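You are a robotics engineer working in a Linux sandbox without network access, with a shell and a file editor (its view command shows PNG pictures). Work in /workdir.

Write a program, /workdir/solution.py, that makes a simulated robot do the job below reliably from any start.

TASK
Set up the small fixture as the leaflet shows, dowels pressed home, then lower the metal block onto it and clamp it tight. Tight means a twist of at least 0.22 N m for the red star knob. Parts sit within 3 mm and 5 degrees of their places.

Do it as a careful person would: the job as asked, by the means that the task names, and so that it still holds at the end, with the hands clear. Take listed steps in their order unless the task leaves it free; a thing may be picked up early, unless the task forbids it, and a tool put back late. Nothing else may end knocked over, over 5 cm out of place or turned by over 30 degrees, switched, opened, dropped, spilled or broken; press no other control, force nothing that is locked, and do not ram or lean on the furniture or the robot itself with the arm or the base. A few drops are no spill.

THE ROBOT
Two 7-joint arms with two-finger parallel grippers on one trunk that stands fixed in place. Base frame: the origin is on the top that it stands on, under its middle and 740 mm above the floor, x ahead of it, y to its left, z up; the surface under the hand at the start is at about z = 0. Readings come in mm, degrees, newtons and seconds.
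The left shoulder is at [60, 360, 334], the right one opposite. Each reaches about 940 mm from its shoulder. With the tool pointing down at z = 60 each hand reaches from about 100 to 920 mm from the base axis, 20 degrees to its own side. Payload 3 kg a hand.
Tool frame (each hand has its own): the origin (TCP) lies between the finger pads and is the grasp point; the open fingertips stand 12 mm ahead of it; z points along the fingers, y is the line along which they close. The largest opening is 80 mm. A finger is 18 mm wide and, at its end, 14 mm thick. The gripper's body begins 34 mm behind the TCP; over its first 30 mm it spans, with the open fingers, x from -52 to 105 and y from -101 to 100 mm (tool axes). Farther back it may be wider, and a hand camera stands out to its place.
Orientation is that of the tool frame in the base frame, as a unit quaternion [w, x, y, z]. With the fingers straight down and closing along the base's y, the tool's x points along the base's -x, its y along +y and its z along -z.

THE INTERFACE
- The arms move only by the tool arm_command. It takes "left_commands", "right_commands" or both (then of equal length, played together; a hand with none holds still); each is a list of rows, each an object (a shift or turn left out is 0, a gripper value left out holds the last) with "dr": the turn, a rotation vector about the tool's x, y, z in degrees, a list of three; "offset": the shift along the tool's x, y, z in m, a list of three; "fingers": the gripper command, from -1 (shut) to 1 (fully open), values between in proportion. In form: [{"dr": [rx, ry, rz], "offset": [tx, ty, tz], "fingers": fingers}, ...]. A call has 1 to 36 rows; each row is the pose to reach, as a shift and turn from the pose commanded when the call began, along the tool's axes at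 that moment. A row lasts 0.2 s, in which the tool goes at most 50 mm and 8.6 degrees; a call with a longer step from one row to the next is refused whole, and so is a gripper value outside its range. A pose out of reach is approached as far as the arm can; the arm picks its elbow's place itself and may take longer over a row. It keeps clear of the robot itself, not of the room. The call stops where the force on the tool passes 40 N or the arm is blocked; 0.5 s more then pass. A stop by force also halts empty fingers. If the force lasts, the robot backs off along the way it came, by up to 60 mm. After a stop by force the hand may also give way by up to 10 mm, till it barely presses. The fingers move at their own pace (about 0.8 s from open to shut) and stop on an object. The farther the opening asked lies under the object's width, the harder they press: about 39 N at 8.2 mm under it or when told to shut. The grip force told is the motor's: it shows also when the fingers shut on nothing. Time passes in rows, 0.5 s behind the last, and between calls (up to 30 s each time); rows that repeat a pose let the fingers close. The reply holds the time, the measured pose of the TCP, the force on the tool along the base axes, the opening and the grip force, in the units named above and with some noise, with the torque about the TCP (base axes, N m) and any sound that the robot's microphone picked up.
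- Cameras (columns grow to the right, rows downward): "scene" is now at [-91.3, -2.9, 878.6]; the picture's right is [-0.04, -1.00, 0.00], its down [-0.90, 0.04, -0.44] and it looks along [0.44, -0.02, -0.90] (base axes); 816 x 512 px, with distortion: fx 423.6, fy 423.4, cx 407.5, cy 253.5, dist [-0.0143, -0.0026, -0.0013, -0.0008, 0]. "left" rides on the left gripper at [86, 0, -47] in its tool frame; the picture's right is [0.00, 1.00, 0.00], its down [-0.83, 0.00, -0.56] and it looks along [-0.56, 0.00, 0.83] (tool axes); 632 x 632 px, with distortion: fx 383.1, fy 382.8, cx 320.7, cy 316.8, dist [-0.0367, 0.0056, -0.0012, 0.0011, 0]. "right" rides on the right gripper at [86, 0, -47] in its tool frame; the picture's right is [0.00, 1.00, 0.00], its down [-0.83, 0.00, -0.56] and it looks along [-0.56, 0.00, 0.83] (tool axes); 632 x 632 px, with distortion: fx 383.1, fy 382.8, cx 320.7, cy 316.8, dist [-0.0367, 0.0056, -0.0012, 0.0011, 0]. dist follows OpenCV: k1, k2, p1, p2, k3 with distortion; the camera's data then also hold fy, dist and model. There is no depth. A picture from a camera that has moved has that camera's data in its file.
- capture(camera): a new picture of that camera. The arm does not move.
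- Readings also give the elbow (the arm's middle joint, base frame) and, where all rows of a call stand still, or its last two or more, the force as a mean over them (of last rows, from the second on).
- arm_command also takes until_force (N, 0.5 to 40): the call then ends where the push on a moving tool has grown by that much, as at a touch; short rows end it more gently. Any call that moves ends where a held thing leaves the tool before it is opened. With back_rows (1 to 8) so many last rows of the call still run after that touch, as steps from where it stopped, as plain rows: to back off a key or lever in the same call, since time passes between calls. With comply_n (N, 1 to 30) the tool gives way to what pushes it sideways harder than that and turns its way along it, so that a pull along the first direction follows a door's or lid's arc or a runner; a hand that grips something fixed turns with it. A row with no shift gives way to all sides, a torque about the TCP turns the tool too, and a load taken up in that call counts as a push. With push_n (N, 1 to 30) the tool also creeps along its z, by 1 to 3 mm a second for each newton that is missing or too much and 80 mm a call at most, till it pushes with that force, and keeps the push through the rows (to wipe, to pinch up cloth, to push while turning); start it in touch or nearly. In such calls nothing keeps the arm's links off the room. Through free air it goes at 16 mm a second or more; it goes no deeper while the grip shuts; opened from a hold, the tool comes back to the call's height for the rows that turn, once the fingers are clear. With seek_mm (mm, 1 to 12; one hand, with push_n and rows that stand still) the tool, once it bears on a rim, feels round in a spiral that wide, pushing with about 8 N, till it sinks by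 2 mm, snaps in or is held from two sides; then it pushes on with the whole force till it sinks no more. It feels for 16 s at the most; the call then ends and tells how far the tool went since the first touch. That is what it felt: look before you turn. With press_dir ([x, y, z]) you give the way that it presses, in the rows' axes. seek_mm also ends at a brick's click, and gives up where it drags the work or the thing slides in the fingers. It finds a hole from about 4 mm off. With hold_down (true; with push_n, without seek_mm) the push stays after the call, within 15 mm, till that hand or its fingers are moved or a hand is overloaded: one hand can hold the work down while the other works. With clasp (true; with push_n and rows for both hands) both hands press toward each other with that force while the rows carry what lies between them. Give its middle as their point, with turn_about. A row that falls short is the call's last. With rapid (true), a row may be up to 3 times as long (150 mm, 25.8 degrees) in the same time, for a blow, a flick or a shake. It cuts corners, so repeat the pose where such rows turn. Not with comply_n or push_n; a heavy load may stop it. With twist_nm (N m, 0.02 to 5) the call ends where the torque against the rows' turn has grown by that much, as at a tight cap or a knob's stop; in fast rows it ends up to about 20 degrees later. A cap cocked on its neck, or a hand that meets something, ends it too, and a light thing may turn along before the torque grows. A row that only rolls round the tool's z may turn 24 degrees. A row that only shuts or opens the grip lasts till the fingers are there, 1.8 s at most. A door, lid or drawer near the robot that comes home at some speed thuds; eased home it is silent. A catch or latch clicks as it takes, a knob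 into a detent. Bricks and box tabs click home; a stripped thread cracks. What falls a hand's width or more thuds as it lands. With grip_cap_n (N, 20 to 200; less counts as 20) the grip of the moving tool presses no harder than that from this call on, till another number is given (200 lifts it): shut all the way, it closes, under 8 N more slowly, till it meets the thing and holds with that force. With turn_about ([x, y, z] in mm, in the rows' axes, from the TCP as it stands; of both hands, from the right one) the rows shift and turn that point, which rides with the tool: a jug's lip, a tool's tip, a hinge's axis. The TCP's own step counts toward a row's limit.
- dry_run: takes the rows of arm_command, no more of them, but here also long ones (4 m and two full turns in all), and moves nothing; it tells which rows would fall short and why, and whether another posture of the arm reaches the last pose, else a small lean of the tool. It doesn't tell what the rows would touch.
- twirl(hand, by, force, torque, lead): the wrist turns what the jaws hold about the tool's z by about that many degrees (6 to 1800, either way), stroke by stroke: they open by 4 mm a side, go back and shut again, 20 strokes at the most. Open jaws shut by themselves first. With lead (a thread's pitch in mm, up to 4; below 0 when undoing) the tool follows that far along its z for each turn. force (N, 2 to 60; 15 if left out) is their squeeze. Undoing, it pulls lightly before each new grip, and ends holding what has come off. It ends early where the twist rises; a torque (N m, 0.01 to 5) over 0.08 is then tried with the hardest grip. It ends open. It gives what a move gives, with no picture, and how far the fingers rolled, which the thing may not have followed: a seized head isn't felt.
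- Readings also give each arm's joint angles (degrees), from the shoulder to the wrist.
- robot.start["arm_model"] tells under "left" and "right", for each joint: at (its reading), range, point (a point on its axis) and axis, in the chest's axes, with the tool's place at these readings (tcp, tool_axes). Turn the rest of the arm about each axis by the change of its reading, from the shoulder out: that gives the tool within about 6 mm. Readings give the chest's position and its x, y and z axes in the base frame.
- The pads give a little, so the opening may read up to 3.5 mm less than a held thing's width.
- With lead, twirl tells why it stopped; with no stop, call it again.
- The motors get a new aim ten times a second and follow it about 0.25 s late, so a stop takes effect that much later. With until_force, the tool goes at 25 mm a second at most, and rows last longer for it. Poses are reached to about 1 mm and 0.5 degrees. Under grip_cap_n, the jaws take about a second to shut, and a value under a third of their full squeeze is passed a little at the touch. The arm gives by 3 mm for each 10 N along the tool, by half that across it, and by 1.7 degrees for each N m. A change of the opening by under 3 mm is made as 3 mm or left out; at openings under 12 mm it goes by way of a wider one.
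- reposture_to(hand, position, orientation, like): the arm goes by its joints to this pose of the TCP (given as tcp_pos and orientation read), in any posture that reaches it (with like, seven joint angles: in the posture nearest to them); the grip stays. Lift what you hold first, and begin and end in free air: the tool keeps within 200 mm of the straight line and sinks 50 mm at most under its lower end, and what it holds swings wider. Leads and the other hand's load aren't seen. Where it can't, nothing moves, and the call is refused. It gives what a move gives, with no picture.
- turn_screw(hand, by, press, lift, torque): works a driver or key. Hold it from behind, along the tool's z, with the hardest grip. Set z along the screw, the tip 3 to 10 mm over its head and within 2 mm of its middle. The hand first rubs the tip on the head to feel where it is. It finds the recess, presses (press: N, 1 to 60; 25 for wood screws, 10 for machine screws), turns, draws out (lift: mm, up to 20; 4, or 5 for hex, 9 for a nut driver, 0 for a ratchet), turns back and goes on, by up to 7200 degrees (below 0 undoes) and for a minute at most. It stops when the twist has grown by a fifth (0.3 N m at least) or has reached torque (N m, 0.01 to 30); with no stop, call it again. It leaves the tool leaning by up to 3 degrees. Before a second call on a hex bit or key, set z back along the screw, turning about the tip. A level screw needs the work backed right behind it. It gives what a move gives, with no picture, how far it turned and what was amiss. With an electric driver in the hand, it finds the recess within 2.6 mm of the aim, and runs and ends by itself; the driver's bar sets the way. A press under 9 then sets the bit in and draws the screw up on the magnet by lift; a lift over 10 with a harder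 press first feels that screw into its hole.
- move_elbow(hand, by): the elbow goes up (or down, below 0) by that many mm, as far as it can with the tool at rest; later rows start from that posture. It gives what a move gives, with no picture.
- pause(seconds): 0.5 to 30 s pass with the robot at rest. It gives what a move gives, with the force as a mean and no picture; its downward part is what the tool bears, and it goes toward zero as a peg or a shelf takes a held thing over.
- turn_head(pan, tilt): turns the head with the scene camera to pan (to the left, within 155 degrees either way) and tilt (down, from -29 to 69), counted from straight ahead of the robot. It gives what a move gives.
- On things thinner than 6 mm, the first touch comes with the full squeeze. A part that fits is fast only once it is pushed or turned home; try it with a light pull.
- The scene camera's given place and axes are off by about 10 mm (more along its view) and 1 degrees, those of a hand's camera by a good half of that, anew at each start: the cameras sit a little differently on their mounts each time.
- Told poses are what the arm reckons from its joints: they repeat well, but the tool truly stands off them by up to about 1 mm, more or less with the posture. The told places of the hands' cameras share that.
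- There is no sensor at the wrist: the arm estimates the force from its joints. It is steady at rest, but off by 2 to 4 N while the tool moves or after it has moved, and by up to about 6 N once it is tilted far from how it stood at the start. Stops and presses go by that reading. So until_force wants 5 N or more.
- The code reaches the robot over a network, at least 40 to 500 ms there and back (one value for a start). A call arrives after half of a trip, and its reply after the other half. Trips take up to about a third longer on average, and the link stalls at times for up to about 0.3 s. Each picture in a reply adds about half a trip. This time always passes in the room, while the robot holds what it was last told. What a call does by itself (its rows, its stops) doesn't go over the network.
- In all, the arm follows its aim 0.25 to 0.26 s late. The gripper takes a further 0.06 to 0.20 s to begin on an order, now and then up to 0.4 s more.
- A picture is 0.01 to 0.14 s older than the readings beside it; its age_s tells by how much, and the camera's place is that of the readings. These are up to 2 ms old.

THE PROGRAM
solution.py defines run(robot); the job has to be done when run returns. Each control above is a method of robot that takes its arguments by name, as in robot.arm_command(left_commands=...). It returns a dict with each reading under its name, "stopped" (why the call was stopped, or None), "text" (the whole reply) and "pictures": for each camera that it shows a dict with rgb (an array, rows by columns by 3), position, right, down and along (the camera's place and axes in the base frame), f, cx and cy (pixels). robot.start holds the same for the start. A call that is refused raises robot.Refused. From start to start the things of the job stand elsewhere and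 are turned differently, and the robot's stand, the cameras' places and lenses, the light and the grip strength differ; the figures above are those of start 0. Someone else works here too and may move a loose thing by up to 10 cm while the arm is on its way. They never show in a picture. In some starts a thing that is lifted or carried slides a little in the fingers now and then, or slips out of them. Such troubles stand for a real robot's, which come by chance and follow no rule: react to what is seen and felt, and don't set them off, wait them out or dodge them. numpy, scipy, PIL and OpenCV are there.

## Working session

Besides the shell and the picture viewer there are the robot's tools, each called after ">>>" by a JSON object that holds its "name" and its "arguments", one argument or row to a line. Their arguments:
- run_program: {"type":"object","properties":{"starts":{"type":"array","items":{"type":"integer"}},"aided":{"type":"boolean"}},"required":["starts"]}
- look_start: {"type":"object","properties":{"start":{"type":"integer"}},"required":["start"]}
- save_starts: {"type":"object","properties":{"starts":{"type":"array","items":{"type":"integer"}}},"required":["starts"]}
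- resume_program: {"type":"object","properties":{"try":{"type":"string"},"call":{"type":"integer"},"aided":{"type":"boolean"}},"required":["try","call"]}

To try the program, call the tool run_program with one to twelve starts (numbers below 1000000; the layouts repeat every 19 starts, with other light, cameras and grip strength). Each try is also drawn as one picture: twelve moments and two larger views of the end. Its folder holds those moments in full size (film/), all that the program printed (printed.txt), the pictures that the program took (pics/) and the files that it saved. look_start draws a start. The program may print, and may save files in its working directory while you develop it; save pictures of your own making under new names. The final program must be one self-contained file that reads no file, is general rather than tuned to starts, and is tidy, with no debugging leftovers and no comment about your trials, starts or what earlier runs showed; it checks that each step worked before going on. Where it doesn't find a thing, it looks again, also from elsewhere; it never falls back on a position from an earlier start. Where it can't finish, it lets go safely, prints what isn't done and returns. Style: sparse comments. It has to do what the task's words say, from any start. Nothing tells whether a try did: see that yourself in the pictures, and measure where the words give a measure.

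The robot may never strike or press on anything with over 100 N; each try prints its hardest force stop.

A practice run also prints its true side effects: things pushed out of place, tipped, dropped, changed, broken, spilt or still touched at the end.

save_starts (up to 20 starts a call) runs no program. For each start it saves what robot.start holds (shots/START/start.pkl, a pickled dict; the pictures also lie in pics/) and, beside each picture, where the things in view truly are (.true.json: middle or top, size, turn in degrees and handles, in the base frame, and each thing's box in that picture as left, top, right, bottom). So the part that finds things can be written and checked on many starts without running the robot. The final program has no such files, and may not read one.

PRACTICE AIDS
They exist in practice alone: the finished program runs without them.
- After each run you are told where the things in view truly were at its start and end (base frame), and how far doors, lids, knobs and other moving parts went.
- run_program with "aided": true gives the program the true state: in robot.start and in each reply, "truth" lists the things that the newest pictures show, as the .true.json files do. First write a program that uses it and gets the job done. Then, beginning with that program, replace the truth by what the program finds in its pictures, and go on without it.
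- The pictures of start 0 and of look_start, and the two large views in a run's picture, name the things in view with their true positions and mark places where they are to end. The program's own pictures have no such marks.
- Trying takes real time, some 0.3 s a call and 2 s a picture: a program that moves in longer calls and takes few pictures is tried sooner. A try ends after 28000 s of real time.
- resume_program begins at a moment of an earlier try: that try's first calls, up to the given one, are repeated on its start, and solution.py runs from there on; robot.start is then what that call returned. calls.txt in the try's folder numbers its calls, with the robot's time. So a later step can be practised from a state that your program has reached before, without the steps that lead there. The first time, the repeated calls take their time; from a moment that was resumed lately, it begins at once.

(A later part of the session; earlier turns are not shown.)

```bash
cd /workdir && ls && ls src dev && wc -l src/*.py && cat dev/mk.sh dev/ed.py
```

```text
dev
pics
runs
shots
solution.py
src
start0
dev:
a.png
b.png
b_new.txt
b_old.txt
ba.py
ba2.py
ba3.py
ba_005_start0.pkl
ba_005_start2.pkl
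base0.py
bench.py
c.png
debug.py
ed.py
exp1.py
exp2.py
exp2a.py
exp4.py
exp5.py
exp6.py
exp7.py
exp_common.py
geo.py
kin.py
lg.sh
lib.py
listtruth.py
m0.png
m12.png
m16.png
m4.png
m8.png
mk.sh
mont.py
ov.py
resume.txt
src_018
src_022
src_024
sum.sh
sw.pkl
t1.py
t10.py
t11.py
t12.py
t13.py
t14.py
t15.py
t16.py
t17.py
t18.py
t19.py
t2.py
t20.py
t21.py
t22.py
t23.py
t24.py
t25.py
t26.py
t27.py
t28.py
t29.py
t3.py
t30.py
t31.py
t32.py
t33.py
t34.py
t35.py
t4.py
t5.py
t6.py
t7.py
t8.py
t9.py
vis.py

src:
1_geometry.py
2_camera.py
3_search.py
4_arm.py
5_plan.py
6_job.py
  289 src/1_geometry.py
  140 src/2_camera.py
  249 src/3_search.py
  201 src/4_arm.py
  215 src/5_plan.py
  704 src/6_job.py
 1798 total
#!/bin/bash
cd /workdir; python3 - "$@" <<'PY'
import sys,glob
parts=[open(f).read().rstrip('\n')+'\n' for f in sorted(glob.glob('src/[1-9]_*.py'))+sys.argv[1:]]
open('solution.py','w').write('\n\n'.join(parts))
compile(open('solution.py').read(),'solution.py','exec')
PY
def sub(p, a, b):
    p='/workdir/src/'+p if '/' not in p else p
    s=open(p).read(); assert s.count(a)==1, (p,a,s.count(a)); open(p,'w').write(s.replace(a,b))
def between(p, a, b, new):
    p='/workdir/src/'+p if '/' not in p else p
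    s=open(p).read(); i=s.index(a); j=s.index(b,i) if b else len(s); open(p,'w').write(s[:i]+new+s[j:])
G,C,S,A,P,J='1_geometry.py 2_camera.py 3_search.py 4_arm.py 5_plan.py 6_job.py'.split()
```

```bash
cd /workdir && cat src/1_*.py src/2_*.py
```

```text
"""Sets up the small fixture as its leaflet shows and clamps the metal block on it.

Lengths are in mm and angles in degrees. A pose is a 4 x 4 matrix in the base frame.
The fixture's frame lies on the table under the pallet's middle, with x toward the stud.
"""
import contextlib
import itertools

import cv2
import numpy as np
from numpy.linalg import inv, norm
from scipy.spatial.transform import Rotation


class Trouble(Exception):
    """A step did not work."""


# ---------------------------------------------------------------- poses

X, Y, Z = np.eye(3)


def pose(at=(0, 0, 0), yaw=0, pitch=0, roll=0):
    T = np.eye(4)
    T[:3, :3] = Rotation.from_euler("ZYX", [yaw, pitch, roll], degrees=True).as_matrix()
    T[:3, 3] = at
    return T


def tool(at, yaw, pitch=0):
    """The tool pointing down; a positive pitch raises the side with the camera."""
    return pose(at, yaw, 180 + pitch)


def twist(v):
    T = np.eye(4)
    T[:3, :3] = cv2.Rodrigues(np.radians(np.asarray(v[3:6], float)))[0]
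    T[:3, 3] = v[:3]
    return T


def untwist(T):
    return np.r_[T[:3, 3], Rotation.from_matrix(T[:3, :3]).as_rotvec(degrees=True)]


def shifted(T, by):
    T = T.copy()
    T[:3, 3] += by
    return T


def raised(T, height):
    return shifted(T, (0, 0, height))


def apply(T, points):
    return np.asarray(points, float) @ T[:3, :3].T + T[:3, 3]


def heading(T):
    """The turn about the vertical, told by the y axis."""
    return np.degrees(np.arctan2(-T[0, 1], T[1, 1]))


def wrap(angle, period=360):
    return (angle + period / 2) % period - period / 2


def ramp(value, low, high):
    return np.clip((value - low) / (high - low), 0, 1)


def angle_between(a, b):
    return np.degrees(np.arccos(np.clip(a @ b / norm(a) / norm(b), -1, 1)))


# ---------------------------------------------------------------- shapes

FACE_FRAMES = {"+z": pose(), "-z": pose(pitch=180), "+x": pose(pitch=90), "-x": pose(pitch=-90),
               "+y": pose(roll=-90), "-y": pose(roll=90)}


def line(a, b, n, trim=0.06):
    """Samples of an edge: rows of point and direction."""
    a, b = np.array(a, float), np.array(b, float)
    t = np.linspace(trim, 1 - trim, n)[:, None]
    return np.c_[a + (b - a) * t, np.tile((b - a) / norm(b - a), (n, 1))]


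def polygon(corners, step, trim=0.06):
    corners = np.array(corners, float)
    return np.vstack([line(a, b, max(2, int(norm(b - a) / step)), trim)
                      for a, b in zip(corners, np.roll(corners, -1, 0))])


def rectangle(x0, x1, y0, y1, z, step, trim=0.06):
    return polygon([(x0, y0, z), (x1, y0, z), (x1, y1, z), (x0, y1, z)], step, trim)


def circle(x, y, z, r, n=16):
    a = np.arange(n) * 2 * np.pi / n
    c, s = np.cos(a), np.sin(a)
    return np.c_[x + r * c, y + r * s, np.full(n, z), -s, c, np.zeros(n)]


def on_face(face, *marks):
    """Marks drawn in a frame whose z looks out of a face: rows of point, direction and normal."""
    F, marks = FACE_FRAMES[face], np.vstack(marks)
    return np.c_[apply(F, marks[:, :3]), marks[:, 3:] @ F[:3, :3].T, np.tile(F[:3, 2], (len(marks), 1))]


def holes(face, height, found):
    return on_face(face, *(circle(x, y, height, r, max(16, int(2.5 * r))) for x, y, r in found))


def corners(half):
    return np.array(list(itertools.product((-1, 1), repeat=3))) * half


def chamfered(half, by):
    return np.vstack([corners(np.array(half) - by * (1 - np.eye(3)[k])) for k in range(3)])


def turned(*rings):
    return np.vstack([circle(0, 0, z, r, 32)[:, :3] for z, r in rings])


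def lobed(*rings):
    a = np.radians(np.arange(0, 360, 6))
    return np.vstack([np.c_[np.c_[np.cos(a), np.sin(a)] * (r + 1.3 * np.cos(5 * a))[:, None], np.full(60, z)] for z, r in rings])


def box(x0, x1, y0, y1, z0, z1):
    return pose(((x0 + x1) / 2, (y0 + y1) / 2, (z0 + z1) / 2)), np.abs([x1 - x0, y1 - y0, z1 - z0]) / 2


def post(x, y, r, z0, z1):
    return box(x - r, x + r, y - r, y + r, z0, z1)


def placed(T, boxes):
    return [(T @ B, half) for B, half in boxes]


def skin(boxes, step):
    """Points that cover the faces of boxes."""
    found = []
    for B, half in boxes:
        grid = np.stack(np.meshgrid(*[np.linspace(-h, h, int(2 * h / step) + 2) for h in half]), -1).reshape(-1, 3)
        found.append(apply(B, grid[(np.abs(grid) > half - 1e-6).any(1)]))
    return np.vstack(found)


def distance(points, boxes):
    """How far the nearest of the points is from the boxes; below zero inside."""
    least = np.inf
    if len(points):
        for B, half in boxes:
            out = np.abs((points - B[:3, 3]) @ B[:3, :3]) - half
            least = min(least, (norm(np.maximum(out, 0), axis=1) + np.minimum(out.max(1), 0)).min())
    return least


def hidden(eye, points, boxes, grow):
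    """Which points lie behind one of the boxes, seen from the eye."""
    behind = np.zeros(len(points), bool)
    for B, half in boxes:
        start = (eye - B[:3, 3]) @ B[:3, :3]
        if (np.abs(start) < half + grow).all():
            continue
        way = (points - eye) @ B[:3, :3] + 1e-9
        a, b = (-half - grow - start) / way, (half + grow - start) / way
        enter, leave = np.minimum(a, b).max(1), np.maximum(a, b).min(1)
        behind |= (enter < leave) & (enter < 1) & (leave > 0)
    return behind


class Shape:
    """Boxes for collisions, a convex hull for the outline, and marks on the faces."""

    def __init__(self, boxes, hull=None, marks=(), step=5):
        self.boxes, self.hull = boxes, hull
        self.marks = np.vstack([np.zeros((0, 9)), *marks])
        self.half = boxes[0][1]
        self.points = skin(boxes, step)


def solid(half):
    return [(np.eye(4), np.array(half, float))]


def dowel(r):
    return Shape(solid((r, r, 14)), turned((-14, r - 2), (-10, r), (10, r), (14, r - 2)),
                 [on_face(face, circle(0, 0, 14, r - 2, 24)) for face in ("+z", "-z")])


PINS = ((0, 66), (-16, -66), (16, -66))
POST_TOP, PIN_TOP, PALLET_TOP, BLOCK_TOP, STRAP_TOP, STUD_TOP = 50, 60.5, 68, 126, 138, 158.5
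STUD_X, HEEL_X, DOWEL_Y = 62, 92, 33
PLATE_HOLES = [(x, y, 4.3) for x, y in PINS] + [(0, DOWEL_Y, 6.1), (0, -DOWEL_Y, 8.1)]
STRAP_HOLES = [(7, 0, 4.7), (37, 0, 4.3)]
LEAFLET_BOARD = pose((76, 0, 135), pitch=-60)

BLOCK_TOP_MARKS = on_face("+z", rectangle(-26.3, 26.3, -50.3, 50.3, 29, 4), rectangle(-17.1, 17.1, 21.1, 45.2, 29, 4, 0.25),
                          rectangle(-17.1, 17.1, -45.2, -21.1, 29, 4, 0.25))
FRONT_HOLES = [(z, y, 4) for y in (-43, 43) for z in (20.5, -3.5)]
KNOB_TOP_MARKS = holes("+z", 11.5, [(0, 0, 9.2), (0, 0, 4.25)])

SHAPES = {
    "fixture": Shape([box(-45, 108, -98, 98, 0, 10), post(STUD_X, 0, 7, 10, 18), post(STUD_X, 0, 4, 18, STUD_TOP),
                      post(HEEL_X, 0, 8, 10, BLOCK_TOP), post(HEEL_X, 0, 4, BLOCK_TOP, 137)]
                     + [post(x, y, 8, 10, POST_TOP) for x, y in PINS]
                     + [post(x, y, 4, POST_TOP, PIN_TOP) for x, y in PINS],
                     marks=[on_face("+z", rectangle(-44.9, 108.1, -97.5, 97.9, 9.4, 5),
                                    rectangle(-40.1, -28.1, -34.8, 35.2, 9.4, 3, 0.2))]),
    "leaflet": Shape([(LEAFLET_BOARD, np.array([152, 212, 3.0])), box(10, 195, -210, 210, 0, 4)],
                     apply(LEAFLET_BOARD, corners((150, 208, 1))), step=8),
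    "holder": Shape(solid((22, 55, 8)), chamfered((22, 55, 8), 1)),
    "plate": Shape(solid((28, 79, 9)), chamfered((28, 79, 9), 0.6), [holes("+z", 9, PLATE_HOLES), holes("-z", 9, PLATE_HOLES[:3])]),
    "thin": dowel(6),
    "thick": dowel(8),
    "block": Shape(solid((28, 52, 29)), chamfered((28, 52, 29), 1.7), [BLOCK_TOP_MARKS]),
    "strap": Shape(solid((49, 12, 6)), chamfered((49, 12, 6), 0.6),
                   [holes("+z", 6, STRAP_HOLES), holes("-z", 6, np.multiply(STRAP_HOLES, (-1, 1, 1)))]),
    "knob": Shape(solid((19, 19, 11.5)), None, [KNOB_TOP_MARKS]),
    "whole block": Shape(solid((28, 52, 29)), chamfered((28, 52, 29), 1.7), [
        BLOCK_TOP_MARKS, holes("-z", 29, [(0, -DOWEL_Y, 8.5), (0, DOWEL_Y, 6.5)]),
        holes("-x", 28, FRONT_HOLES + [(5, -14, 10), (5, 15, 12)]), holes("+x", 28, [(-4.5, -14.5, 12), (-4.5, 14.5, 12)]),
        holes("+y", 52, [(0, -8, 11)]), holes("-y", 52, [(0, 8, 11)])]),
    "whole knob": Shape(solid((19, 19, 11.5)), lobed((-4, 16), (-2, 18), (9.5, 18), (11.5, 16)),
                        [KNOB_TOP_MARKS, holes("-z", 11.5, [(0, 0, 8.5), (0, 0, 4.25)])]),
}
DOWELS = ("thin", "thick")
ROUND = (*DOWELS, "knob")
SEATS = {
    "plate": pose((0, 0, POST_TOP + 9)),
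    "thin": pose((0, DOWEL_Y, PALLET_TOP)),
    "thick": pose((0, -DOWEL_Y, PALLET_TOP)),
    "block": pose((0, 0, PALLET_TOP + 29)),
    "strap": pose((STUD_X - 7, 0, BLOCK_TOP + 6)),
    "knob": pose((STUD_X, 0, STRAP_TOP + 11.5)),
}

# The quarter turns that a part needs to lie right, with its x, y, +z or -z up.
QUARTER_TURNS = {"plate": (2, 1, 0, 2), "block": (2, 1, 0, 2), "strap": (1, 2, 0, 0), "knob": (1, 1, 0, 2),
                 "thin": (0, 0, 1, 1), "thick": (0, 0, 1, 1)}

PALM = [box(-19, 19, -102, 102, -70, -34), box(-23, 23, -102, 102, -110, -70), box(-53, -19, -17, 17, -82, -44),
        box(72, 110, -15, 15, -82, -47), box(20, 75, -8, 8, -100, -66), box(-45, 45, -100, 100, -155, -106),
        box(-50, 50, -50, 50, -265, -155)]


def finger_boxes(opening):
    y = opening / 2
    return [b for s in (1, -1) for b in (box(-9, 9, s * y, s * (y + 14), -8, 12),
                                         box(-10.5, 10.5, s * (y + 7), s * (y + 25), -34, -8))]


def alone(name):
    return {name: np.eye(4)}


def whole(name):
    """The name of the shape that shows a part from all sides."""
    return "whole " + name if "whole " + name in SHAPES else name


def boxes_of(things):
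    return [b for name, T in things.items() for b in placed(T, SHAPES[name].boxes)]


def lying(name, x, y, yaw):
    """The pose of a loose thing on the table."""
    if name in DOWELS:
        return pose((x, y, SHAPES[name].half[0]), yaw, 90)
    return pose((x, y, 0 if name in ("fixture", "leaflet") else SHAPES[name].half[2]), yaw)


def turns_left(name, up):
    """How many quarter turns a part needs to lie right when this direction in it points up."""
    side = np.abs(up).argmax()
    return QUARTER_TURNS[name][side + (side == 2 and up[2] < 0)]


def lies_right(name, T):
    right = lying(name, 0, 0, 0)
    return (turns_left(name, T[2, :3]) == 0 and abs(T[2, 3] - right[2, 3]) < 3
            and abs(angle_between(T[:3, 2] * np.sign(T[2, 2] + 1e-9), Z) - angle_between(right[:3, 2], Z)) < 8)
# ---------------------------------------------------------------- pictures

class View:
    """A picture with its camera, whose told pose is corrected by `mount`."""

    def __init__(self, picture, mount=np.eye(4), cover=()):
        u, _, vt = np.linalg.svd(np.array([picture["right"], picture["down"], picture["along"]]).T)
        self.told = pose(picture["position"])
        self.told[:3, :3] = u @ vt
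        self.pose = self.told @ mount
        self.focal = np.array([picture["f"], picture.get("fy", picture["f"])])
        self.centre = np.array([picture["cx"], picture["cy"]])
        self.lens = np.array(picture.get("dist", np.zeros(5)), float)
        self.image = cv2.GaussianBlur(picture["rgb"].astype(np.float32), (0, 0), 0.7)
        self.cover = list(cover)

    @property
    def eye(self):
        return self.pose[:3, 3]

    def project(self, points, camera=None):
        camera = self.pose if camera is None else camera
        c = (np.asarray(points, float) - camera[:3, 3]) @ camera[:3, :3]
        depth = np.maximum(c[..., 2], 1)
        x, y = np.clip(c[..., 0] / depth, -1.6, 1.6), np.clip(c[..., 1] / depth, -1.6, 1.6)
        k1, k2, p1, p2, k3 = self.lens
        r = x * x + y * y
        g = 1 + r * (k1 + r * (k2 + r * k3))
        bent = np.stack([x * g + 2 * p1 * x * y + p2 * (r + 2 * x * x), y * g + p1 * (r + 2 * y * y) + 2 * p2 * x * y], -1)
        return bent * self.focal + self.centre

    def contains(self, uv, border=5):
        height, width = self.image.shape[:2]
        return (uv >= border).all(-1) & (uv[..., 0] < width - border) & (uv[..., 1] < height - border)

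    def sample(self, uv, image=None):
        uv = uv.astype(np.float32)
        return cv2.remap(self.image if image is None else image, uv[..., 0], uv[..., 1], cv2.INTER_LINEAR,
                         borderMode=cv2.BORDER_REPLICATE)

    def colours(self, points):
        return self.sample(self.project(points)[None])[0]

    def find_edges(self, points, directions, reach):
        """The best edge within `reach` pixels across each sample: its place, normal and strength."""
        uv = self.project(points)
        along = self.project(points + 0.1 * directions) - uv
        along /= norm(along, axis=1)[:, None] + 1e-12
        normal = np.c_[-along[:, 1], along[:, 0]]
        steps = np.arange(-reach - 1.5, reach + 1.6, 0.5)
        centres = uv[:, None] + normal[:, None] * steps[:, None]
        profile = np.mean([self.sample(centres + k * along[:, None]) for k in range(-2, 3)], 0)
        slope = norm(profile[:, 2:] - profile[:, :-2], axis=2)
        steps, inner = steps[1:-1], slope[:, 1:-1]
        score = inner * ((inner >= slope[:, :-2]) & (inner > slope[:, 2:])) * np.exp(-0.5 * (steps[1:-1] / reach) ** 2)
        rows, best = np.arange(len(uv)), score.argmax(1) + 1
        before, peak, after = (slope[rows, best + k] for k in (-1, 0, 1))
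        offset = steps[best] + np.clip(0.25 * (before - after) / np.minimum(before - 2 * peak + after, -1e-6), -0.3, 0.3)
        return uv + normal * offset[:, None], normal, peak * (score.max(1) > 0)


def own_edges(view, shape, T):
    """Samples of the marks and the outline that a shape shows to the view."""
    eye = apply(inv(T), view.eye)
    sight = eye - shape.marks[:, :3]
    parts = [shape.marks[(sight * shape.marks[:, 6:]).sum(1) > 0.2 * norm(sight, axis=1), :6]]
    if shape.hull is None:
        parts[0] = parts[0][~hidden(eye, parts[0][:, :3] + (0, 0, 3), shape.boxes[1:], 1.5)]
    elif ((apply(T, shape.hull) - view.eye) @ view.pose[:3, 2]).min() > 10:
        uv = view.project(apply(T, shape.hull))
        ring = cv2.convexHull(uv.astype(np.float32), returnPoints=False)[:, 0]
        for a, b in zip(ring, np.roll(ring, -1)) if len(ring) > 2 else ():
            n = min(40, int(norm(uv[a] - uv[b]) / 4) + 1)
            parts.append(line(shape.hull[a], shape.hull[b], n, 0.5 / n))
    return np.vstack(parts)


def visible_edges(view, members, T, boxes):
    """Edge samples that the view can see of a group: its members' names with their poses in it."""
    found = []
    for name, place in members.items():
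        edges = own_edges(view, SHAPES[name], T @ place)
        edges = np.c_[apply(place, edges[:, :3]), edges[:, 3:] @ place[:3, :3].T]
        points = apply(T, edges[:, :3])
        others = boxes_of({other: T @ P for other, P in members.items() if other != name})
        found.append(edges[view.contains(view.project(points)) & ~hidden(view.eye, points, [*view.cover, *boxes, *others], 1.5)])
    return np.vstack(found)


def solve(misfit, x, spread, scale, rounds=3):
    """Robust least squares for pixel misfits, with x held near zero by its spread."""
    hold = np.diag((0.5 * max(1, scale) / np.asarray(spread, float)) ** 2)
    for _ in range(rounds):
        r = misfit(x)
        J = np.stack([(misfit(x + 0.01 * e) - r) / 0.01 for e in np.eye(len(x))], 1)
        weighted = J.T * (0.2 / (1 + (r / scale) ** 2))
        x = x - np.linalg.solve(weighted @ J + hold, weighted @ r + hold @ x)
    return x


def match(view, members, T, boxes, reach):
    """Pairs a group's samples with edges. Gives the samples' count and a misfit function of pose and camera."""
    edges = visible_edges(view, members, T, boxes)
    if len(edges) < 8:
        return 0, lambda T, camera=None: np.zeros(0)
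    found, normal, strength = view.find_edges(apply(T, edges[:, :3]), edges[:, 3:] @ T[:3, :3].T, reach)
    good = strength > 2.5
    points, found, normal = edges[good, :3], found[good], normal[good]
    return len(edges), lambda T, camera=None: ((view.project(apply(T, points), camera) - found) * normal).sum(1)


def fit(views, members, T, spread, boxes=(), reaches=(8, 5, 3, 2, 1.5), about=None):
    """Moves a pose, by `spread` in the frame `about`, onto the pictures' edges. Gives it and the share that fits."""
    about = pose(T[:3, 3]) if about is None else about
    rest, x = inv(about) @ T, np.zeros(6)

    def misfit(x):
        return np.concatenate([pair(about @ twist(x) @ rest) for pair in pairs])

    for reach in reaches:
        counts, pairs = zip(*(match(view, members, about @ twist(x) @ rest, boxes, reach) for view in views))
        if not sum(counts):
            return T, 0.0
        x = solve(misfit, x, spread, max(0.5, reach / 3))
    return about @ twist(x) @ rest, float((np.abs(misfit(x)) < 1).sum() / sum(counts))


def calibrate(views, fixture, boxes):
    """The fixture's pose and the camera's true mount from views that were each fitted to the fixture alone."""
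    spread = [30, 30, 0.3, 0.15, 0.15, 10, 10, 10, 20, 1.5, 1.5, 1.5]
    pairs = [match(view, alone("fixture"), own, boxes, 2)[1] for view, own in views]
    x = np.zeros(12)
    for scale in (10, 3, 1, 0.5):
        def misfit(x):
            return np.concatenate([pair(fixture @ twist(x), view.told @ twist(x[6:]))
                                   for pair, (view, _) in zip(pairs, views)])
        x = solve(misfit, x, spread, scale)
    return fixture @ twist(x), twist(x[6:]), float(np.median(np.abs(misfit(x))))
```

```bash
cd /workdir && cat src/3_*.py src/4_*.py
```

```text
# ---------------------------------------------------------------- finding things

WORK_AREA = (-20, 720, -660, 620)
# The face that a thing turns upward: its middle's x, its height, its size in x and y, and the search's cell.
FACES = {"fixture": (31.5, 10, 153, 196, 4), "leaflet": (14, 8, 28, 420, 4), "block": (0, 58, 53, 101, 3),
         "holder": (0, 15, 46, 111, 3), "plate": (0, 18, 56, 158, 3), "strap": (0, 12, 98, 24, 2.5),
         "knob": (0, 20, 34, 34, 2), "thick": (0, 9, 26, 15, 2), "thin": (0, 7, 26, 11, 2)}

RIVALS = {"block": "holder", "holder": "block"}


def around(T, radius):
    return T[0, 3] - radius, T[0, 3] + radius, T[1, 3] - radius, T[1, 3] + radius


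def refit(view, name, T, boxes=(), slack=4):
    """Fits a thing that lies on the table and is known to about `slack` mm."""
    reach = np.clip(slack * view.focal[0] / norm(T[:3, 3] - view.eye), 2, 14)
    spread = [2 * slack, 2 * slack, 0.2, 0.05, 0.05, 0.01 if name == "knob" else 8 if name in DOWELS else 3]
    return fit([view], alone(name), T, spread, boxes, np.geomspace(reach, 1.5, 5))


def refit_along(view, name, T, boxes):
    """Fits a thing whose long sides are surer than its ends."""
    best = T, fits = refit(view, name, T, boxes)
    if fits < 0.75 and name in ("plate", "block", "strap"):
        long = np.eye(3)[SHAPES[name].half.argmax()]
        best = max((refit(view, name, T @ pose(long * by), boxes) for by in (-27, -18, -9, 9, 18, 27)), key=lambda pair: pair[1])
    return best if best[1] > fits + 0.15 else (T, fits)


class Finder:
    """Looks for things that lie on the mat in one view."""

    def __init__(self, view):
        self.view, self.boxes = view, []
        red, green, blue = np.moveaxis(np.log(view.image + 6), 2, 0)
        self.green, self.greenness = green, green - (red + blue) / 2
        mat = np.median(self.greenness[self.greenness > np.percentile(self.greenness, 97) - 0.13])
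        self.red = ramp(red - green, 0.2, 0.5)
        self.yellow = ramp(green - blue, 0.4, 0.6) * ramp(red - green, -0.15, -0.05)
        self.foreign = np.maximum(ramp(mat - self.greenness, 0.05, 0.15), np.maximum(self.red, self.yellow))
        self.free = np.ones_like(self.foreign)
        self.explain(view.cover)

    def explain(self, boxes):
        """Takes what is known out of the search."""
        self.boxes += boxes
        for B, half in boxes:
            points = apply(B, corners(half + 1.5))
            if ((points - self.view.eye) @ self.view.pose[:3, 2]).min() > 5:
                cv2.fillConvexPoly(self.free, cv2.convexHull(self.view.project(points).round().astype(np.int32)), 0)

    def read(self, cue, T, points):
        return self.view.sample(self.view.project(apply(T, np.array(points, ndmin=3))), cue)

    def candidates(self, name, area):
        """Places where the thing's upper face stands out from the mat, best first, with their scores."""
        middle, height, length, width, cell = FACES[name]
        radius = np.hypot(length, width) / 2
        n = int(radius / cell) + 5
        x, y = np.mgrid[area[0] - n * cell:area[1] + n * cell:cell, area[2] - n * cell:area[3] + n * cell:cell]
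        uv, uv_floor = (self.view.project(np.dstack([x, y, np.full(x.shape, z)])) for z in (height, 0))
        free = self.view.sample(uv, self.free) * self.view.contains(uv, 1)
        cue = self.view.sample(uv, np.maximum(self.red, self.yellow) if name == "knob" else self.foreign)
        inner = (cue - 0.5) * free
        outer = (cue * self.view.sample(uv_floor, self.foreign) - 0.5) * free
        u, v = np.mgrid[-n:n + 1, -n:n + 1] * cell
        best, yaws = np.zeros(x.shape), np.zeros(x.shape)
        step = min(15, np.degrees(2.5 * cell / radius))
        for yaw in {"leaflet": np.arange(-40, 40, step), "knob": [0]}.get(name, np.arange(0, 180, step)):
            c, s = np.cos(np.radians(yaw)), np.sin(np.radians(yaw))
            along, across = u * c + v * s, v * c - u * s
            out = np.maximum(np.abs(along) - length / 2, np.abs(across) - width / 2)
            face = ramp(out, cell / 2, -cell / 2) * (out > -12)
            rim = ramp(out, 0.5, 0.5 + cell) * (out < 4 * cell) * (along < length / 2 if name == "leaflet" else 1)
            score = (cv2.filter2D(inner, -1, face / face.sum(), borderType=cv2.BORDER_CONSTANT)
                     - cv2.filter2D(outer, -1, rim / rim.sum(), borderType=cv2.BORDER_CONSTANT))
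            yaws[score > best] = yaw
            best = np.maximum(best, score)
        x, y, best, yaws = (a[n:-n, n:-n] for a in (x, y, best, yaws))
        found = []
        while len(found) < 3 and best.max() > 0.58:
            k = np.unravel_index(best.argmax(), best.shape)
            found.append((best[k], x[k], y[k], yaws[k]))
            best[np.hypot(x - x[k], y - y[k]) < radius + 3] = 0
        return [(score, lying(name, x, y, yaw + turn) @ pose((-middle, 0, 0)))
                for score, x, y, yaw in found for turn in ((0, 180) if name in ("fixture", "plate", "strap") else (0,))]

    def graded(self, name, area):
        """Fitted poses for a thing, best first, with grades from 0 to 2."""
        found = []
        for score, T in self.candidates(name, area):
            if name != "fixture" or self.read(self.yellow, T, np.linspace((-34, -30, 10), (-34, 30, 10), 12)).mean() > 0.15:
                T, fits = refit_along(self.view, name, T, self.boxes)
                found.append((T, score + fits))
        return sorted(found, key=lambda pair: -pair[1])

    def find(self, name, area=WORK_AREA):
        """The pose of a thing, or None. Either dowel passes for the other."""
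        for T, grade in self.graded(name, area):
            rivals = self.graded(RIVALS[name], around(T, 45)) if name in RIVALS else []
            if grade > max([1.1] + [other for _, other in rivals]):
                return T
        return None

    def dowel_name(self, T):
        """Tells the dowels apart, from close by, by the band that does not mirror the mat."""
        along, across = np.mgrid[-7:7.1, -13:13.1:0.5]
        profile = self.read(self.greenness, raised(T, 1), np.dstack([0 * along, across, along])).mean(0)
        band = np.maximum(np.median(np.r_[profile[:5], profile[-5:]]) - profile, 0)
        return "thick" if band.sum() / 2 > 12.2 * np.sort(band)[-5:].mean() else "thin"

    def facing_front(self, T):
        """The block's pose, turned so that the face with the small holes looks along -x."""
        side = np.sign(apply(inv(T), self.view.eye)[0])
        disc = circle(0, 0, 0, 1)[:, [2, 0, 1]]
        inside, outside = (np.median(self.read(self.green, T, [disc * r + (28 * side, y, z) for z, y, _ in FRONT_HOLES]), 1)
                           for r in (1.5, 6.5))
        has_holes = np.median(outside - inside) > 0.25
        return T if has_holes == (side < 0) else T @ pose(yaw=180)

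    def on_lobe(self, T):
        """The knob's pose, turned so that a lobe points along x."""
        ring = circle(0, 0, 9, 17, 60)[:, :3]
        wave = self.read(self.red, T, ring)[0] @ np.exp(5j * np.arctan2(ring[:, 1], ring[:, 0]))
        return T @ pose(yaw=np.degrees(np.angle(wave)) / 5)


def changes(before, after, known, boxes):
    """Where two pictures from one place differ, outside the known boxes: points on the table or boxes, with their sizes."""
    change = np.log(after.image + 10) - np.log(before.image + 10)
    change = cv2.GaussianBlur(norm(change - np.median(change, (0, 1)), axis=2), (0, 0), 0.8)
    finder = Finder(after)
    finder.explain([(B, half + 8) for B, half in known])
    mask = (change * finder.free > max(0.17, 7 * np.median(change))).astype(np.uint8)
    _, _, stats, middles = cv2.connectedComponentsWithStats(cv2.morphologyEx(mask, cv2.MORPH_CLOSE, np.ones((5, 5))))
    for area, middle in zip(stats[1:, cv2.CC_STAT_AREA], middles[1:]):
        ray = after.pose[:3, :3] @ np.r_[(middle - after.centre) / after.focal, 1]
        points = after.eye + ray * (np.arange(10, 160, 4)[:, None] - after.eye[2]) / ray[2]
        point = points[hidden(after.eye, points, boxes, 0).argmin()]
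        if area > 5 and WORK_AREA[0] < point[0] < WORK_AREA[1] and WORK_AREA[2] < point[1] < WORK_AREA[3]:
            yield point, np.sqrt(area) * norm(point - after.eye) / after.focal[0]


def attitudes(name, leaning):
    """Turns of a part that differ in outline: flat on one of its sides, or leaning."""
    if name in ROUND:
        tilts = (20, 45, 70) if leaning else (0, 90)
        tilts, spins = (tilts, [0]) if name in DOWELS else ([*tilts, *(180 - t for t in tilts if t < 90)], (0, 24, 48))
        return [pose(yaw=yaw, pitch=tilt) @ pose(yaw=spin) for tilt in tilts for yaw in range(0, 360 if tilt % 180 else 1, 15)
                for spin in spins]
    long = FACE_FRAMES["+z"] if name == "strap" else pose(yaw=90)
    leans = itertools.product(range(0, 91, 10), range(0, 180, 20)) if leaning else ((0, 0), (0, 90), (90, 0))
    return [pose(yaw=yaw, pitch=pitch, roll=roll) @ long for pitch, roll in leans
            for yaw in np.arange(0, 360 if pitch % 90 else 180, 8 / max(0.7, np.cos(np.radians(pitch))))]


class Hunt:
    """Looks for a fallen part in any attitude, in several views of one place."""

    CELL, CELLS = 4, (100, 100, 60)

    def __init__(self, views, name, centre, things):
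        self.views, self.name, self.boxes, self.shape = views, name, boxes_of(things), SHAPES[whole(name)]
        self.origin = np.r_[centre[:2] - self.CELL * self.CELLS[0] / 2, 0]
        self.fields = [self.edge_field(view) for view in views]
        grid = self.origin + self.CELL * np.indices(self.CELLS).reshape(3, -1).T
        self.columns = grid[(grid[:, 2] == 0) & (norm(grid[:, :2] - centre[:2], axis=1) < 18 + 0.5 * self.shape.half.max())]
        self.possible = np.ones(len(grid), bool)
        for view in views:
            finder, uv = Finder(view), view.project(grid)
            cue = cv2.dilate(np.maximum(finder.red, finder.yellow) if name == "knob" else finder.foreign, np.ones((9, 9)))
            empty = self.possible & view.contains(uv) & (view.sample(uv.reshape(self.CELLS[0], -1, 2), cue).ravel() < 0.4)
            self.possible[empty] = hidden(view.eye, grid[empty], [*self.boxes, *view.cover], 3)
        self.possible = self.possible.reshape(self.CELLS)
        self.floors = [self.floor(self.boxes), self.floor(boxes_of({"fixture": things["fixture"]})[:1]), np.zeros(self.CELLS[:2])]

    def cells(self, points):
        return tuple(np.moveaxis(np.clip(np.round((points - self.origin) / self.CELL), 0, np.array(self.CELLS) - 1).astype(int), -1, 0))

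    def floor(self, boxes):
        """The height of what stands in each cell."""
        points, heights = skin(boxes, self.CELL - 1), np.zeros(self.CELLS[:2])
        np.maximum.at(heights, self.cells(points)[:2], points[:, 2])
        return heights

    @staticmethod
    def edge_field(view):
        """The edges' doubled directions, spread over some pixels."""
        gradient = cv2.Sobel(view.image, -1, 1, 0) / 8 + 1j * cv2.Sobel(view.image, -1, 0, 1) / 8
        field = (gradient ** 2).sum(2) / ((np.abs(gradient) ** 2).sum(2) + 20)
        return cv2.GaussianBlur(np.dstack([field.real, field.imag]).astype(np.float32), (0, 0), 2.5)

    def places(self, R):
        """Where the part could rest, turned so, without showing against the bare mat."""
        hull = apply(R, self.shape.hull)
        core = hull[::len(hull) // 20] * (1 - 3 / norm(hull, axis=1).max())
        body = apply(R, skin(solid(self.shape.half - 3), 9)) if len(hull) == 24 else core
        under = self.cells(self.columns[:, None] + body)[:2]
        heights = [(floor[under] - body[:, 2]).max(1) + body[:, 2].min() - hull[:, 2].min() for floor in self.floors]
        found = np.unique(np.vstack([self.columns + Z * z[:, None] for z in heights]), axis=0)
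        return found[self.possible[self.cells(found[:, None] + core)].mean(1) > (0.85 if self.name == "knob" else 0.5)]

    def best_place(self, R):
        places = self.places(R)
        if not len(places):
            return 0, R
        scores, middle = np.zeros(len(places)), shifted(R, np.median(places, 0))
        for view, field in zip(self.views, self.fields):
            edges = own_edges(view, self.shape, middle)
            edges = edges[::len(edges) // 40 + 1]
            if not len(edges):
                continue
            along = view.project(apply(middle, edges[:, :3] + edges[:, 3:])) - view.project(apply(middle, edges[:, :3]))
            angle = 2 * np.arctan2(along[:, 0], -along[:, 1])
            uv = view.project(places[:, None] + apply(R, edges[:, :3]))
            scores += ((view.sample(uv, field) * np.c_[np.cos(angle), np.sin(angle)]).sum(2) * view.contains(uv)).mean(1)
        return scores.max(), shifted(R, places[scores.argmax()])

    def fitted(self, T, level=False, reaches=(9, 6, 4, 2.5, 1.5)):
        """A pose moved onto the edges, the share of them that fit, and by how many those outnumber the others."""
        members, free = alone(whole(self.name)), 0.03 if level else 8
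        T, share = fit(self.views, members, T, [8, 8, free, free, free, 8], self.boxes, reaches)
        seen = sum(len(visible_edges(view, members, T, self.boxes)) for view in self.views)
        unseen = sum(len(own_edges(view, self.shape, T)) for view in self.views) - seen
        return T, (share * seen + 0.3 * unseen) / max(1, seen + unseen), (share - 0.35) * seen

    def can_rest(self, T):
        """Only the knob leans without a support."""
        return (self.name == "knob" or np.abs(T[2, :3]).max() > 0.99 or self.name in DOWELS and abs(T[2, 2]) < 0.15
                or distance(apply(T, self.shape.points), self.boxes) < 4)

    def best(self, seeds, leaning):
        ranked = sorted((self.best_place(R) for R in attitudes(self.name, leaning)), key=lambda pair: -pair[0])
        found = [self.fitted(T) for T in seeds]
        found += [self.fitted(T, self.name in DOWELS and not leaning) for score, T in ranked[:30] if score > 0]
        best = max((one for one in found if self.can_rest(one[0])), key=lambda one: one[1], default=(None, 0))
        if best[1] and self.name not in ROUND:
            turns = itertools.product((0, 180), range(0, 360, 90 if self.name == "block" else 180))
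            best = max((self.fitted(best[0] @ pose(yaw=yaw, pitch=pitch), False, (3, 2, 1.5)) for yaw, pitch in turns),
                       key=lambda one: one[2])
        return best[:2]

    def find(self, seeds):
        """The part's likeliest pose, and the share of its edges that fit."""
        flat = self.best(seeds, False)
        leaning = self.best([], True) if flat[1] < 0.72 else flat
        return leaning if leaning[1] > flat[1] + 0.07 else flat
# ---------------------------------------------------------------- arms

CAMERA = pose((86, 0, -47), pitch=-34.2) @ pose(yaw=90)
ROBOT_BOXES = ([post(0, 0, 50, 0, 92), box(-100, 84, -28, 28, 88, 112), box(-50, 18, -18, 18, 112, 400)]
               + [b for y in (360, -360) for b in (box(-100, 80, y - 98, y + 98, 0, 20), post(60, y, 68, 0, 110),
                                                   post(60, y, 58, 110, 240), post(60, y, 90, 240, 420))])


class Chain:
    """The joints of one arm, for many postures at once."""

    def __init__(self, model, chest):
        self.points = np.array(model["point"]) + chest
        self.axes = np.array(model["axis"]) / norm(model["axis"], axis=1)[:, None]
        self.at = np.array(model["at"])
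        self.low, self.high = np.array(model["range"]).T
        self.tip = pose(np.array(model["tcp"]) + chest)
        self.tip[:3, :3] = Rotation.from_matrix(np.array(model["tool_axes"]).T).as_matrix()
        self.shoulder = self.points[1]
        self.hand = np.sign(self.axes[0, 2])

    def forward(self, q):
        """The tool's poses, and the joints' points and axes."""
        R, t = np.tile(np.eye(3), (len(q), 1, 1)), np.zeros((len(q), 3))
        points, axes = [], []
        for j in range(7):
            points.append(R @ self.points[j] + t)
            axes.append(R @ self.axes[j])
            R = R @ Rotation.from_rotvec(np.outer(q[:, j] - self.at[j], self.axes[j]), degrees=True).as_matrix()
            t = points[-1] - R @ self.points[j]
        poses = np.tile(np.eye(4), (len(q), 1, 1))
        poses[:, :3, :3], poses[:, :3, 3] = R, t
        return poses @ self.tip, np.stack(points, 1), np.stack(axes, 1)

    def polar(self, T, wrist=None):
        """A tool pose around the shoulder: radius, bearing, and the heading as far as the wrist is or can be wound."""
        x, y = T[:2, 3] - self.shoulder[:2]
        bearing = np.degrees(np.arctan2(y, x))
        middle = bearing - self.hand * ((self.low[6] + self.high[6]) / 2 if wrist is None else wrist)
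        return np.array([np.hypot(x, y), bearing, middle + wrap(heading(T) - middle)])

    def solve(self, poses):
        """Plain elbow-up postures for the poses, and their play: how far from a joint's end or a straight wrist (-1: none)."""
        poses = np.array(poses)
        _, bearing, yaw = np.array([self.polar(T) for T in poses]).T
        q = np.tile([0.0, 10, 0, 120, 0, 60, 0], (len(poses), 1))
        q[:, 0], q[:, 6] = self.hand * bearing, self.hand * (bearing - yaw)
        # The robot swings its elbow out when it reaches inward.
        swing = 40 * ramp(q[:, 0], -25, 15)
        for _ in range(30):
            reached, points, axes = self.forward(q)
            turn = Rotation.from_matrix(poses[:, :3, :3] @ reached[:, :3, :3].transpose(0, 2, 1)).as_rotvec()
            error = np.c_[(poses - reached)[:, :3, 3] / 300, turn]
            J = np.concatenate([np.cross(axes, reached[:, None, :3, 3] - points) / 300, axes], 2).transpose(0, 2, 1)
            ease = np.radians(0.3 * (np.clip(q, self.low + 25, self.high - 25) - q))
            ease[:, 2] += np.radians(0.15 * (swing - q[:, 2]))
            pull = np.linalg.solve(J @ J.transpose(0, 2, 1) + 2e-4 * np.eye(6), error[..., None] - J @ ease[..., None])
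            step = np.degrees((J.transpose(0, 2, 1) @ pull)[..., 0] + ease)
            q = np.clip(q + step / np.maximum(1, np.abs(step).max(1, keepdims=True) / 20), self.low, self.high)
        play = np.c_[q - self.low, self.high - q, np.maximum(q[:, 5] - 5, 3)].min(1)
        return q, np.where(norm(error, axis=1) < 0.01, play, -1), points

    def sweep(self, a, b, wrist, blend):
        """Poses on the straight way from a to b, bent where it comes too near to the robot's own posts.

        The lean of a fades out, and that of b comes in, over the share `blend` of the way.
        """
        start, end = self.polar(a, wrist), self.polar(b)
        spin, length = end[2] - start[2], norm(b[:3, 3] - a[:3, 3])
        leans = [untwist(inv(tool(T[:3, 3], heading(T))) @ T) for T in (a, b)]
        own, path = self.shoulder[:2], []
        for t in np.linspace(0, 1, int(max(length / 30, abs(spin) / 12, norm(leans[1] - leans[0]) / 8, 15 * (1 - blend))) + 2):
            lean = leans[0] * ramp(t, blend, 0) + leans[1] * ramp(t, 1 - blend, 1)
            T = tool(a[:3, 3] + (b - a)[:3, 3] * t, start[2] + spin * t) @ twist(lean)
            bends = [(own, min(430, start[0] + (end[0] - start[0]) * t))]
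            bends += [(centre, min(radius, norm(a[:2, 3] - centre) + 2 * length * t, norm(b[:2, 3] - centre) + 2 * length * (1 - t)))
                      for centre, radius in ((own, 330), (own * (1, -1), 330), (np.zeros(2), 230))]
            for centre, radius in bends:
                T[:2, 3] += (T[:2, 3] - centre) * max(0, radius / norm(T[:2, 3] - centre) - 1)
            path.append(T)
        return path


class Arm:
    """One arm: its latest readings, its camera's mount, and what it holds."""

    def __init__(self, robot, side):
        self.robot, self.side = robot, side
        self.chain = Chain(robot.start["arm_model"][side], np.array(robot.start["chest position"]))
        self.outward = np.sign(self.chain.shoulder[1])
        self.home = tool(apply(pose((*self.chain.shoulder[:2], 400), 35 * self.outward), (450, 0, 0)), 0)
        self.mount, self.fixture = np.eye(4), None
        self.held, self.grip, self.gripped = None, None, 0
        self.tried = []
        self.read(robot.start)

    def read(self, reply):
        w, x, y, z = reply[self.side + "_orientation"]
        self.pose = pose(reply[self.side + "_tcp_pos"])
        self.pose[:3, :3] = Rotation.from_quat([x, y, z, w]).as_matrix()
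        self.force = np.array(reply[self.side + "_contact_force"])
        self.moment = np.array(reply[self.side + "_moment"])
        self.opening = reply[self.side + "_gripper_width"]
        self.joints = np.array(reply[self.side + "_joint angles"])
        self.stopped, self.text = reply["stopped"], reply["text"]

    def rows(self, poses):
        rows, turn = [], np.zeros(3)
        for T in poses:
            v = untwist(inv(self.pose) @ T)
            long_way = v[3:] * (1 - 360 / (norm(v[3:]) + 1e-9))
            turn = long_way if norm(v[3:]) > 1 and norm(long_way - turn) < norm(v[3:] - turn) else v[3:]
            rows.append({"offset": (v[:3] / 1000).tolist(), "dr": turn.tolist()})
        return rows

    def command(self, rows, **options):
        self.read(self.robot.arm_command(**{self.side + "_commands": rows}, **options))

    def follow(self, path, step=30, turn=7.5, settle=1, **options):
        """Runs through the poses in rows of at most `step` mm. Tells whether nothing stopped it."""
        poses, last = [], self.pose
        for T in path:
            v = untwist(inv(last) @ T)
            n = int(max(norm(v[:3]) / step, norm(v[3:]) / turn)) + 1
            poses += [last @ twist(v * k / n) for k in range(1, n + 1)]
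            last = T
        poses += poses[-1:] * settle
        while poses:
            count = 1
            while count < min(36, len(poses)) and norm(untwist(inv(self.pose) @ poses[count])[3:]) < 150:
                count += 1
            self.command(self.rows(poses[:count]), **options)
            gap = untwist(inv(self.pose) @ poses[count - 1])
            if self.stopped or norm(gap[:3]) > 12 or norm(gap[3:]) > 5:
                return False
            poses = poses[count:]
        return True

    def can_follow(self, *paths):
        """Asks the robot whether it can run through the paths, one after the other."""
        each = 36 // len(paths)
        poses = [path[round(k)] for path in paths for k in np.linspace(len(path) - 1, 0, min(each, len(path)))[::-1]]
        try:
            return "fall short" not in self.robot.dry_run(**{self.side + "_commands": self.rows(poses)})["text"]
        except self.robot.Refused:
            return False

    def holds(self):
        return bool(self.held) and self.opening > self.gripped - 4

    def load(self):
        return placed(self.grip, SHAPES[self.held].boxes) if self.held else []

    def set_opening(self, opening):
        if abs(opening - self.opening) > 1:
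            self.command([{"fingers": float(np.clip(opening / 40 - 1, -1, 1))}] * 2)

    def cover(self):
        return placed(self.pose, PALM[:1] + finger_boxes(self.opening))

    def joint_points(self):
        return self.chain.forward(self.joints[None])[1][0]

    def body(self):
        """Rough boxes around the arm's links."""
        joints = [*self.joint_points()[1::2], self.pose[:3, 3]]
        return [post(x, y, 65, z - 65, z + 65) for a, b in zip(joints, joints[1:]) for x, y, z in np.linspace(a, b, 6)]

    def view(self):
        return View(self.robot.capture(camera=self.side)["pictures"][self.side], self.mount, self.cover())

    def raise_elbow(self):
        """Raises an elbow that has swung far aside."""
        if self.chain.solve([self.pose])[2][0, 3, 2] - self.joint_points()[3, 2] > 40:
            with contextlib.suppress(self.robot.Refused):
                self.read(self.robot.move_elbow(hand=self.side, by=400))

    def off_plain(self, goal):
        return self.chain.solve([goal])[0][0] - self.joints

    def postures_to(self, goal, step):
        """The joints' way to the plain posture at the goal. The arm keeps the TCP near the straight line while the wrist turns."""
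        off = self.off_plain(goal)
        t = np.linspace(0, 1, int(np.abs(off).max() / 20) + 2)[1:, None]
        q, line = self.joints + off * t, self.pose[:3, 3] + (goal - self.pose)[:3, 3] * t ** 0.5
        for _ in range(5 if np.abs(off[:3]).max() < 70 else 0):
            reached, points, axes = self.chain.forward(q)
            J = np.cross(axes, reached[:, None, :3, 3] - points)[:, :4]
            pull = np.linalg.solve(J.transpose(0, 2, 1) @ J + 3e4 * np.eye(3), (line - reached[:, :3, 3])[..., None])
            q[:, :4] += np.degrees(J @ pull)[..., 0]
        q = np.clip([self.joints, *q], self.chain.low, self.chain.high)
        return np.vstack([np.linspace(a, b, int(np.abs(b - a).max() / step) + 2)[1:] for a, b in zip(q, q[1:])])

    def unwind(self, goal):
        """Goes by the joints to the plain posture at the goal, in steps so small that the hand's way is known."""
        postures = self.postures_to(goal, 30)
        for q, T in zip(postures, [*self.chain.forward(postures)[0][:-1], goal]):
            x, y, z, w = Rotation.from_matrix(T[:3, :3]).as_quat().tolist()
            self.read(self.robot.reposture_to(hand=self.side, position=T[:3, 3].tolist(), orientation=[w, x, y, z], like=q.tolist()))
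            if self.stopped:
                raise Trouble(f"the {self.side} arm was stopped on its way")
```

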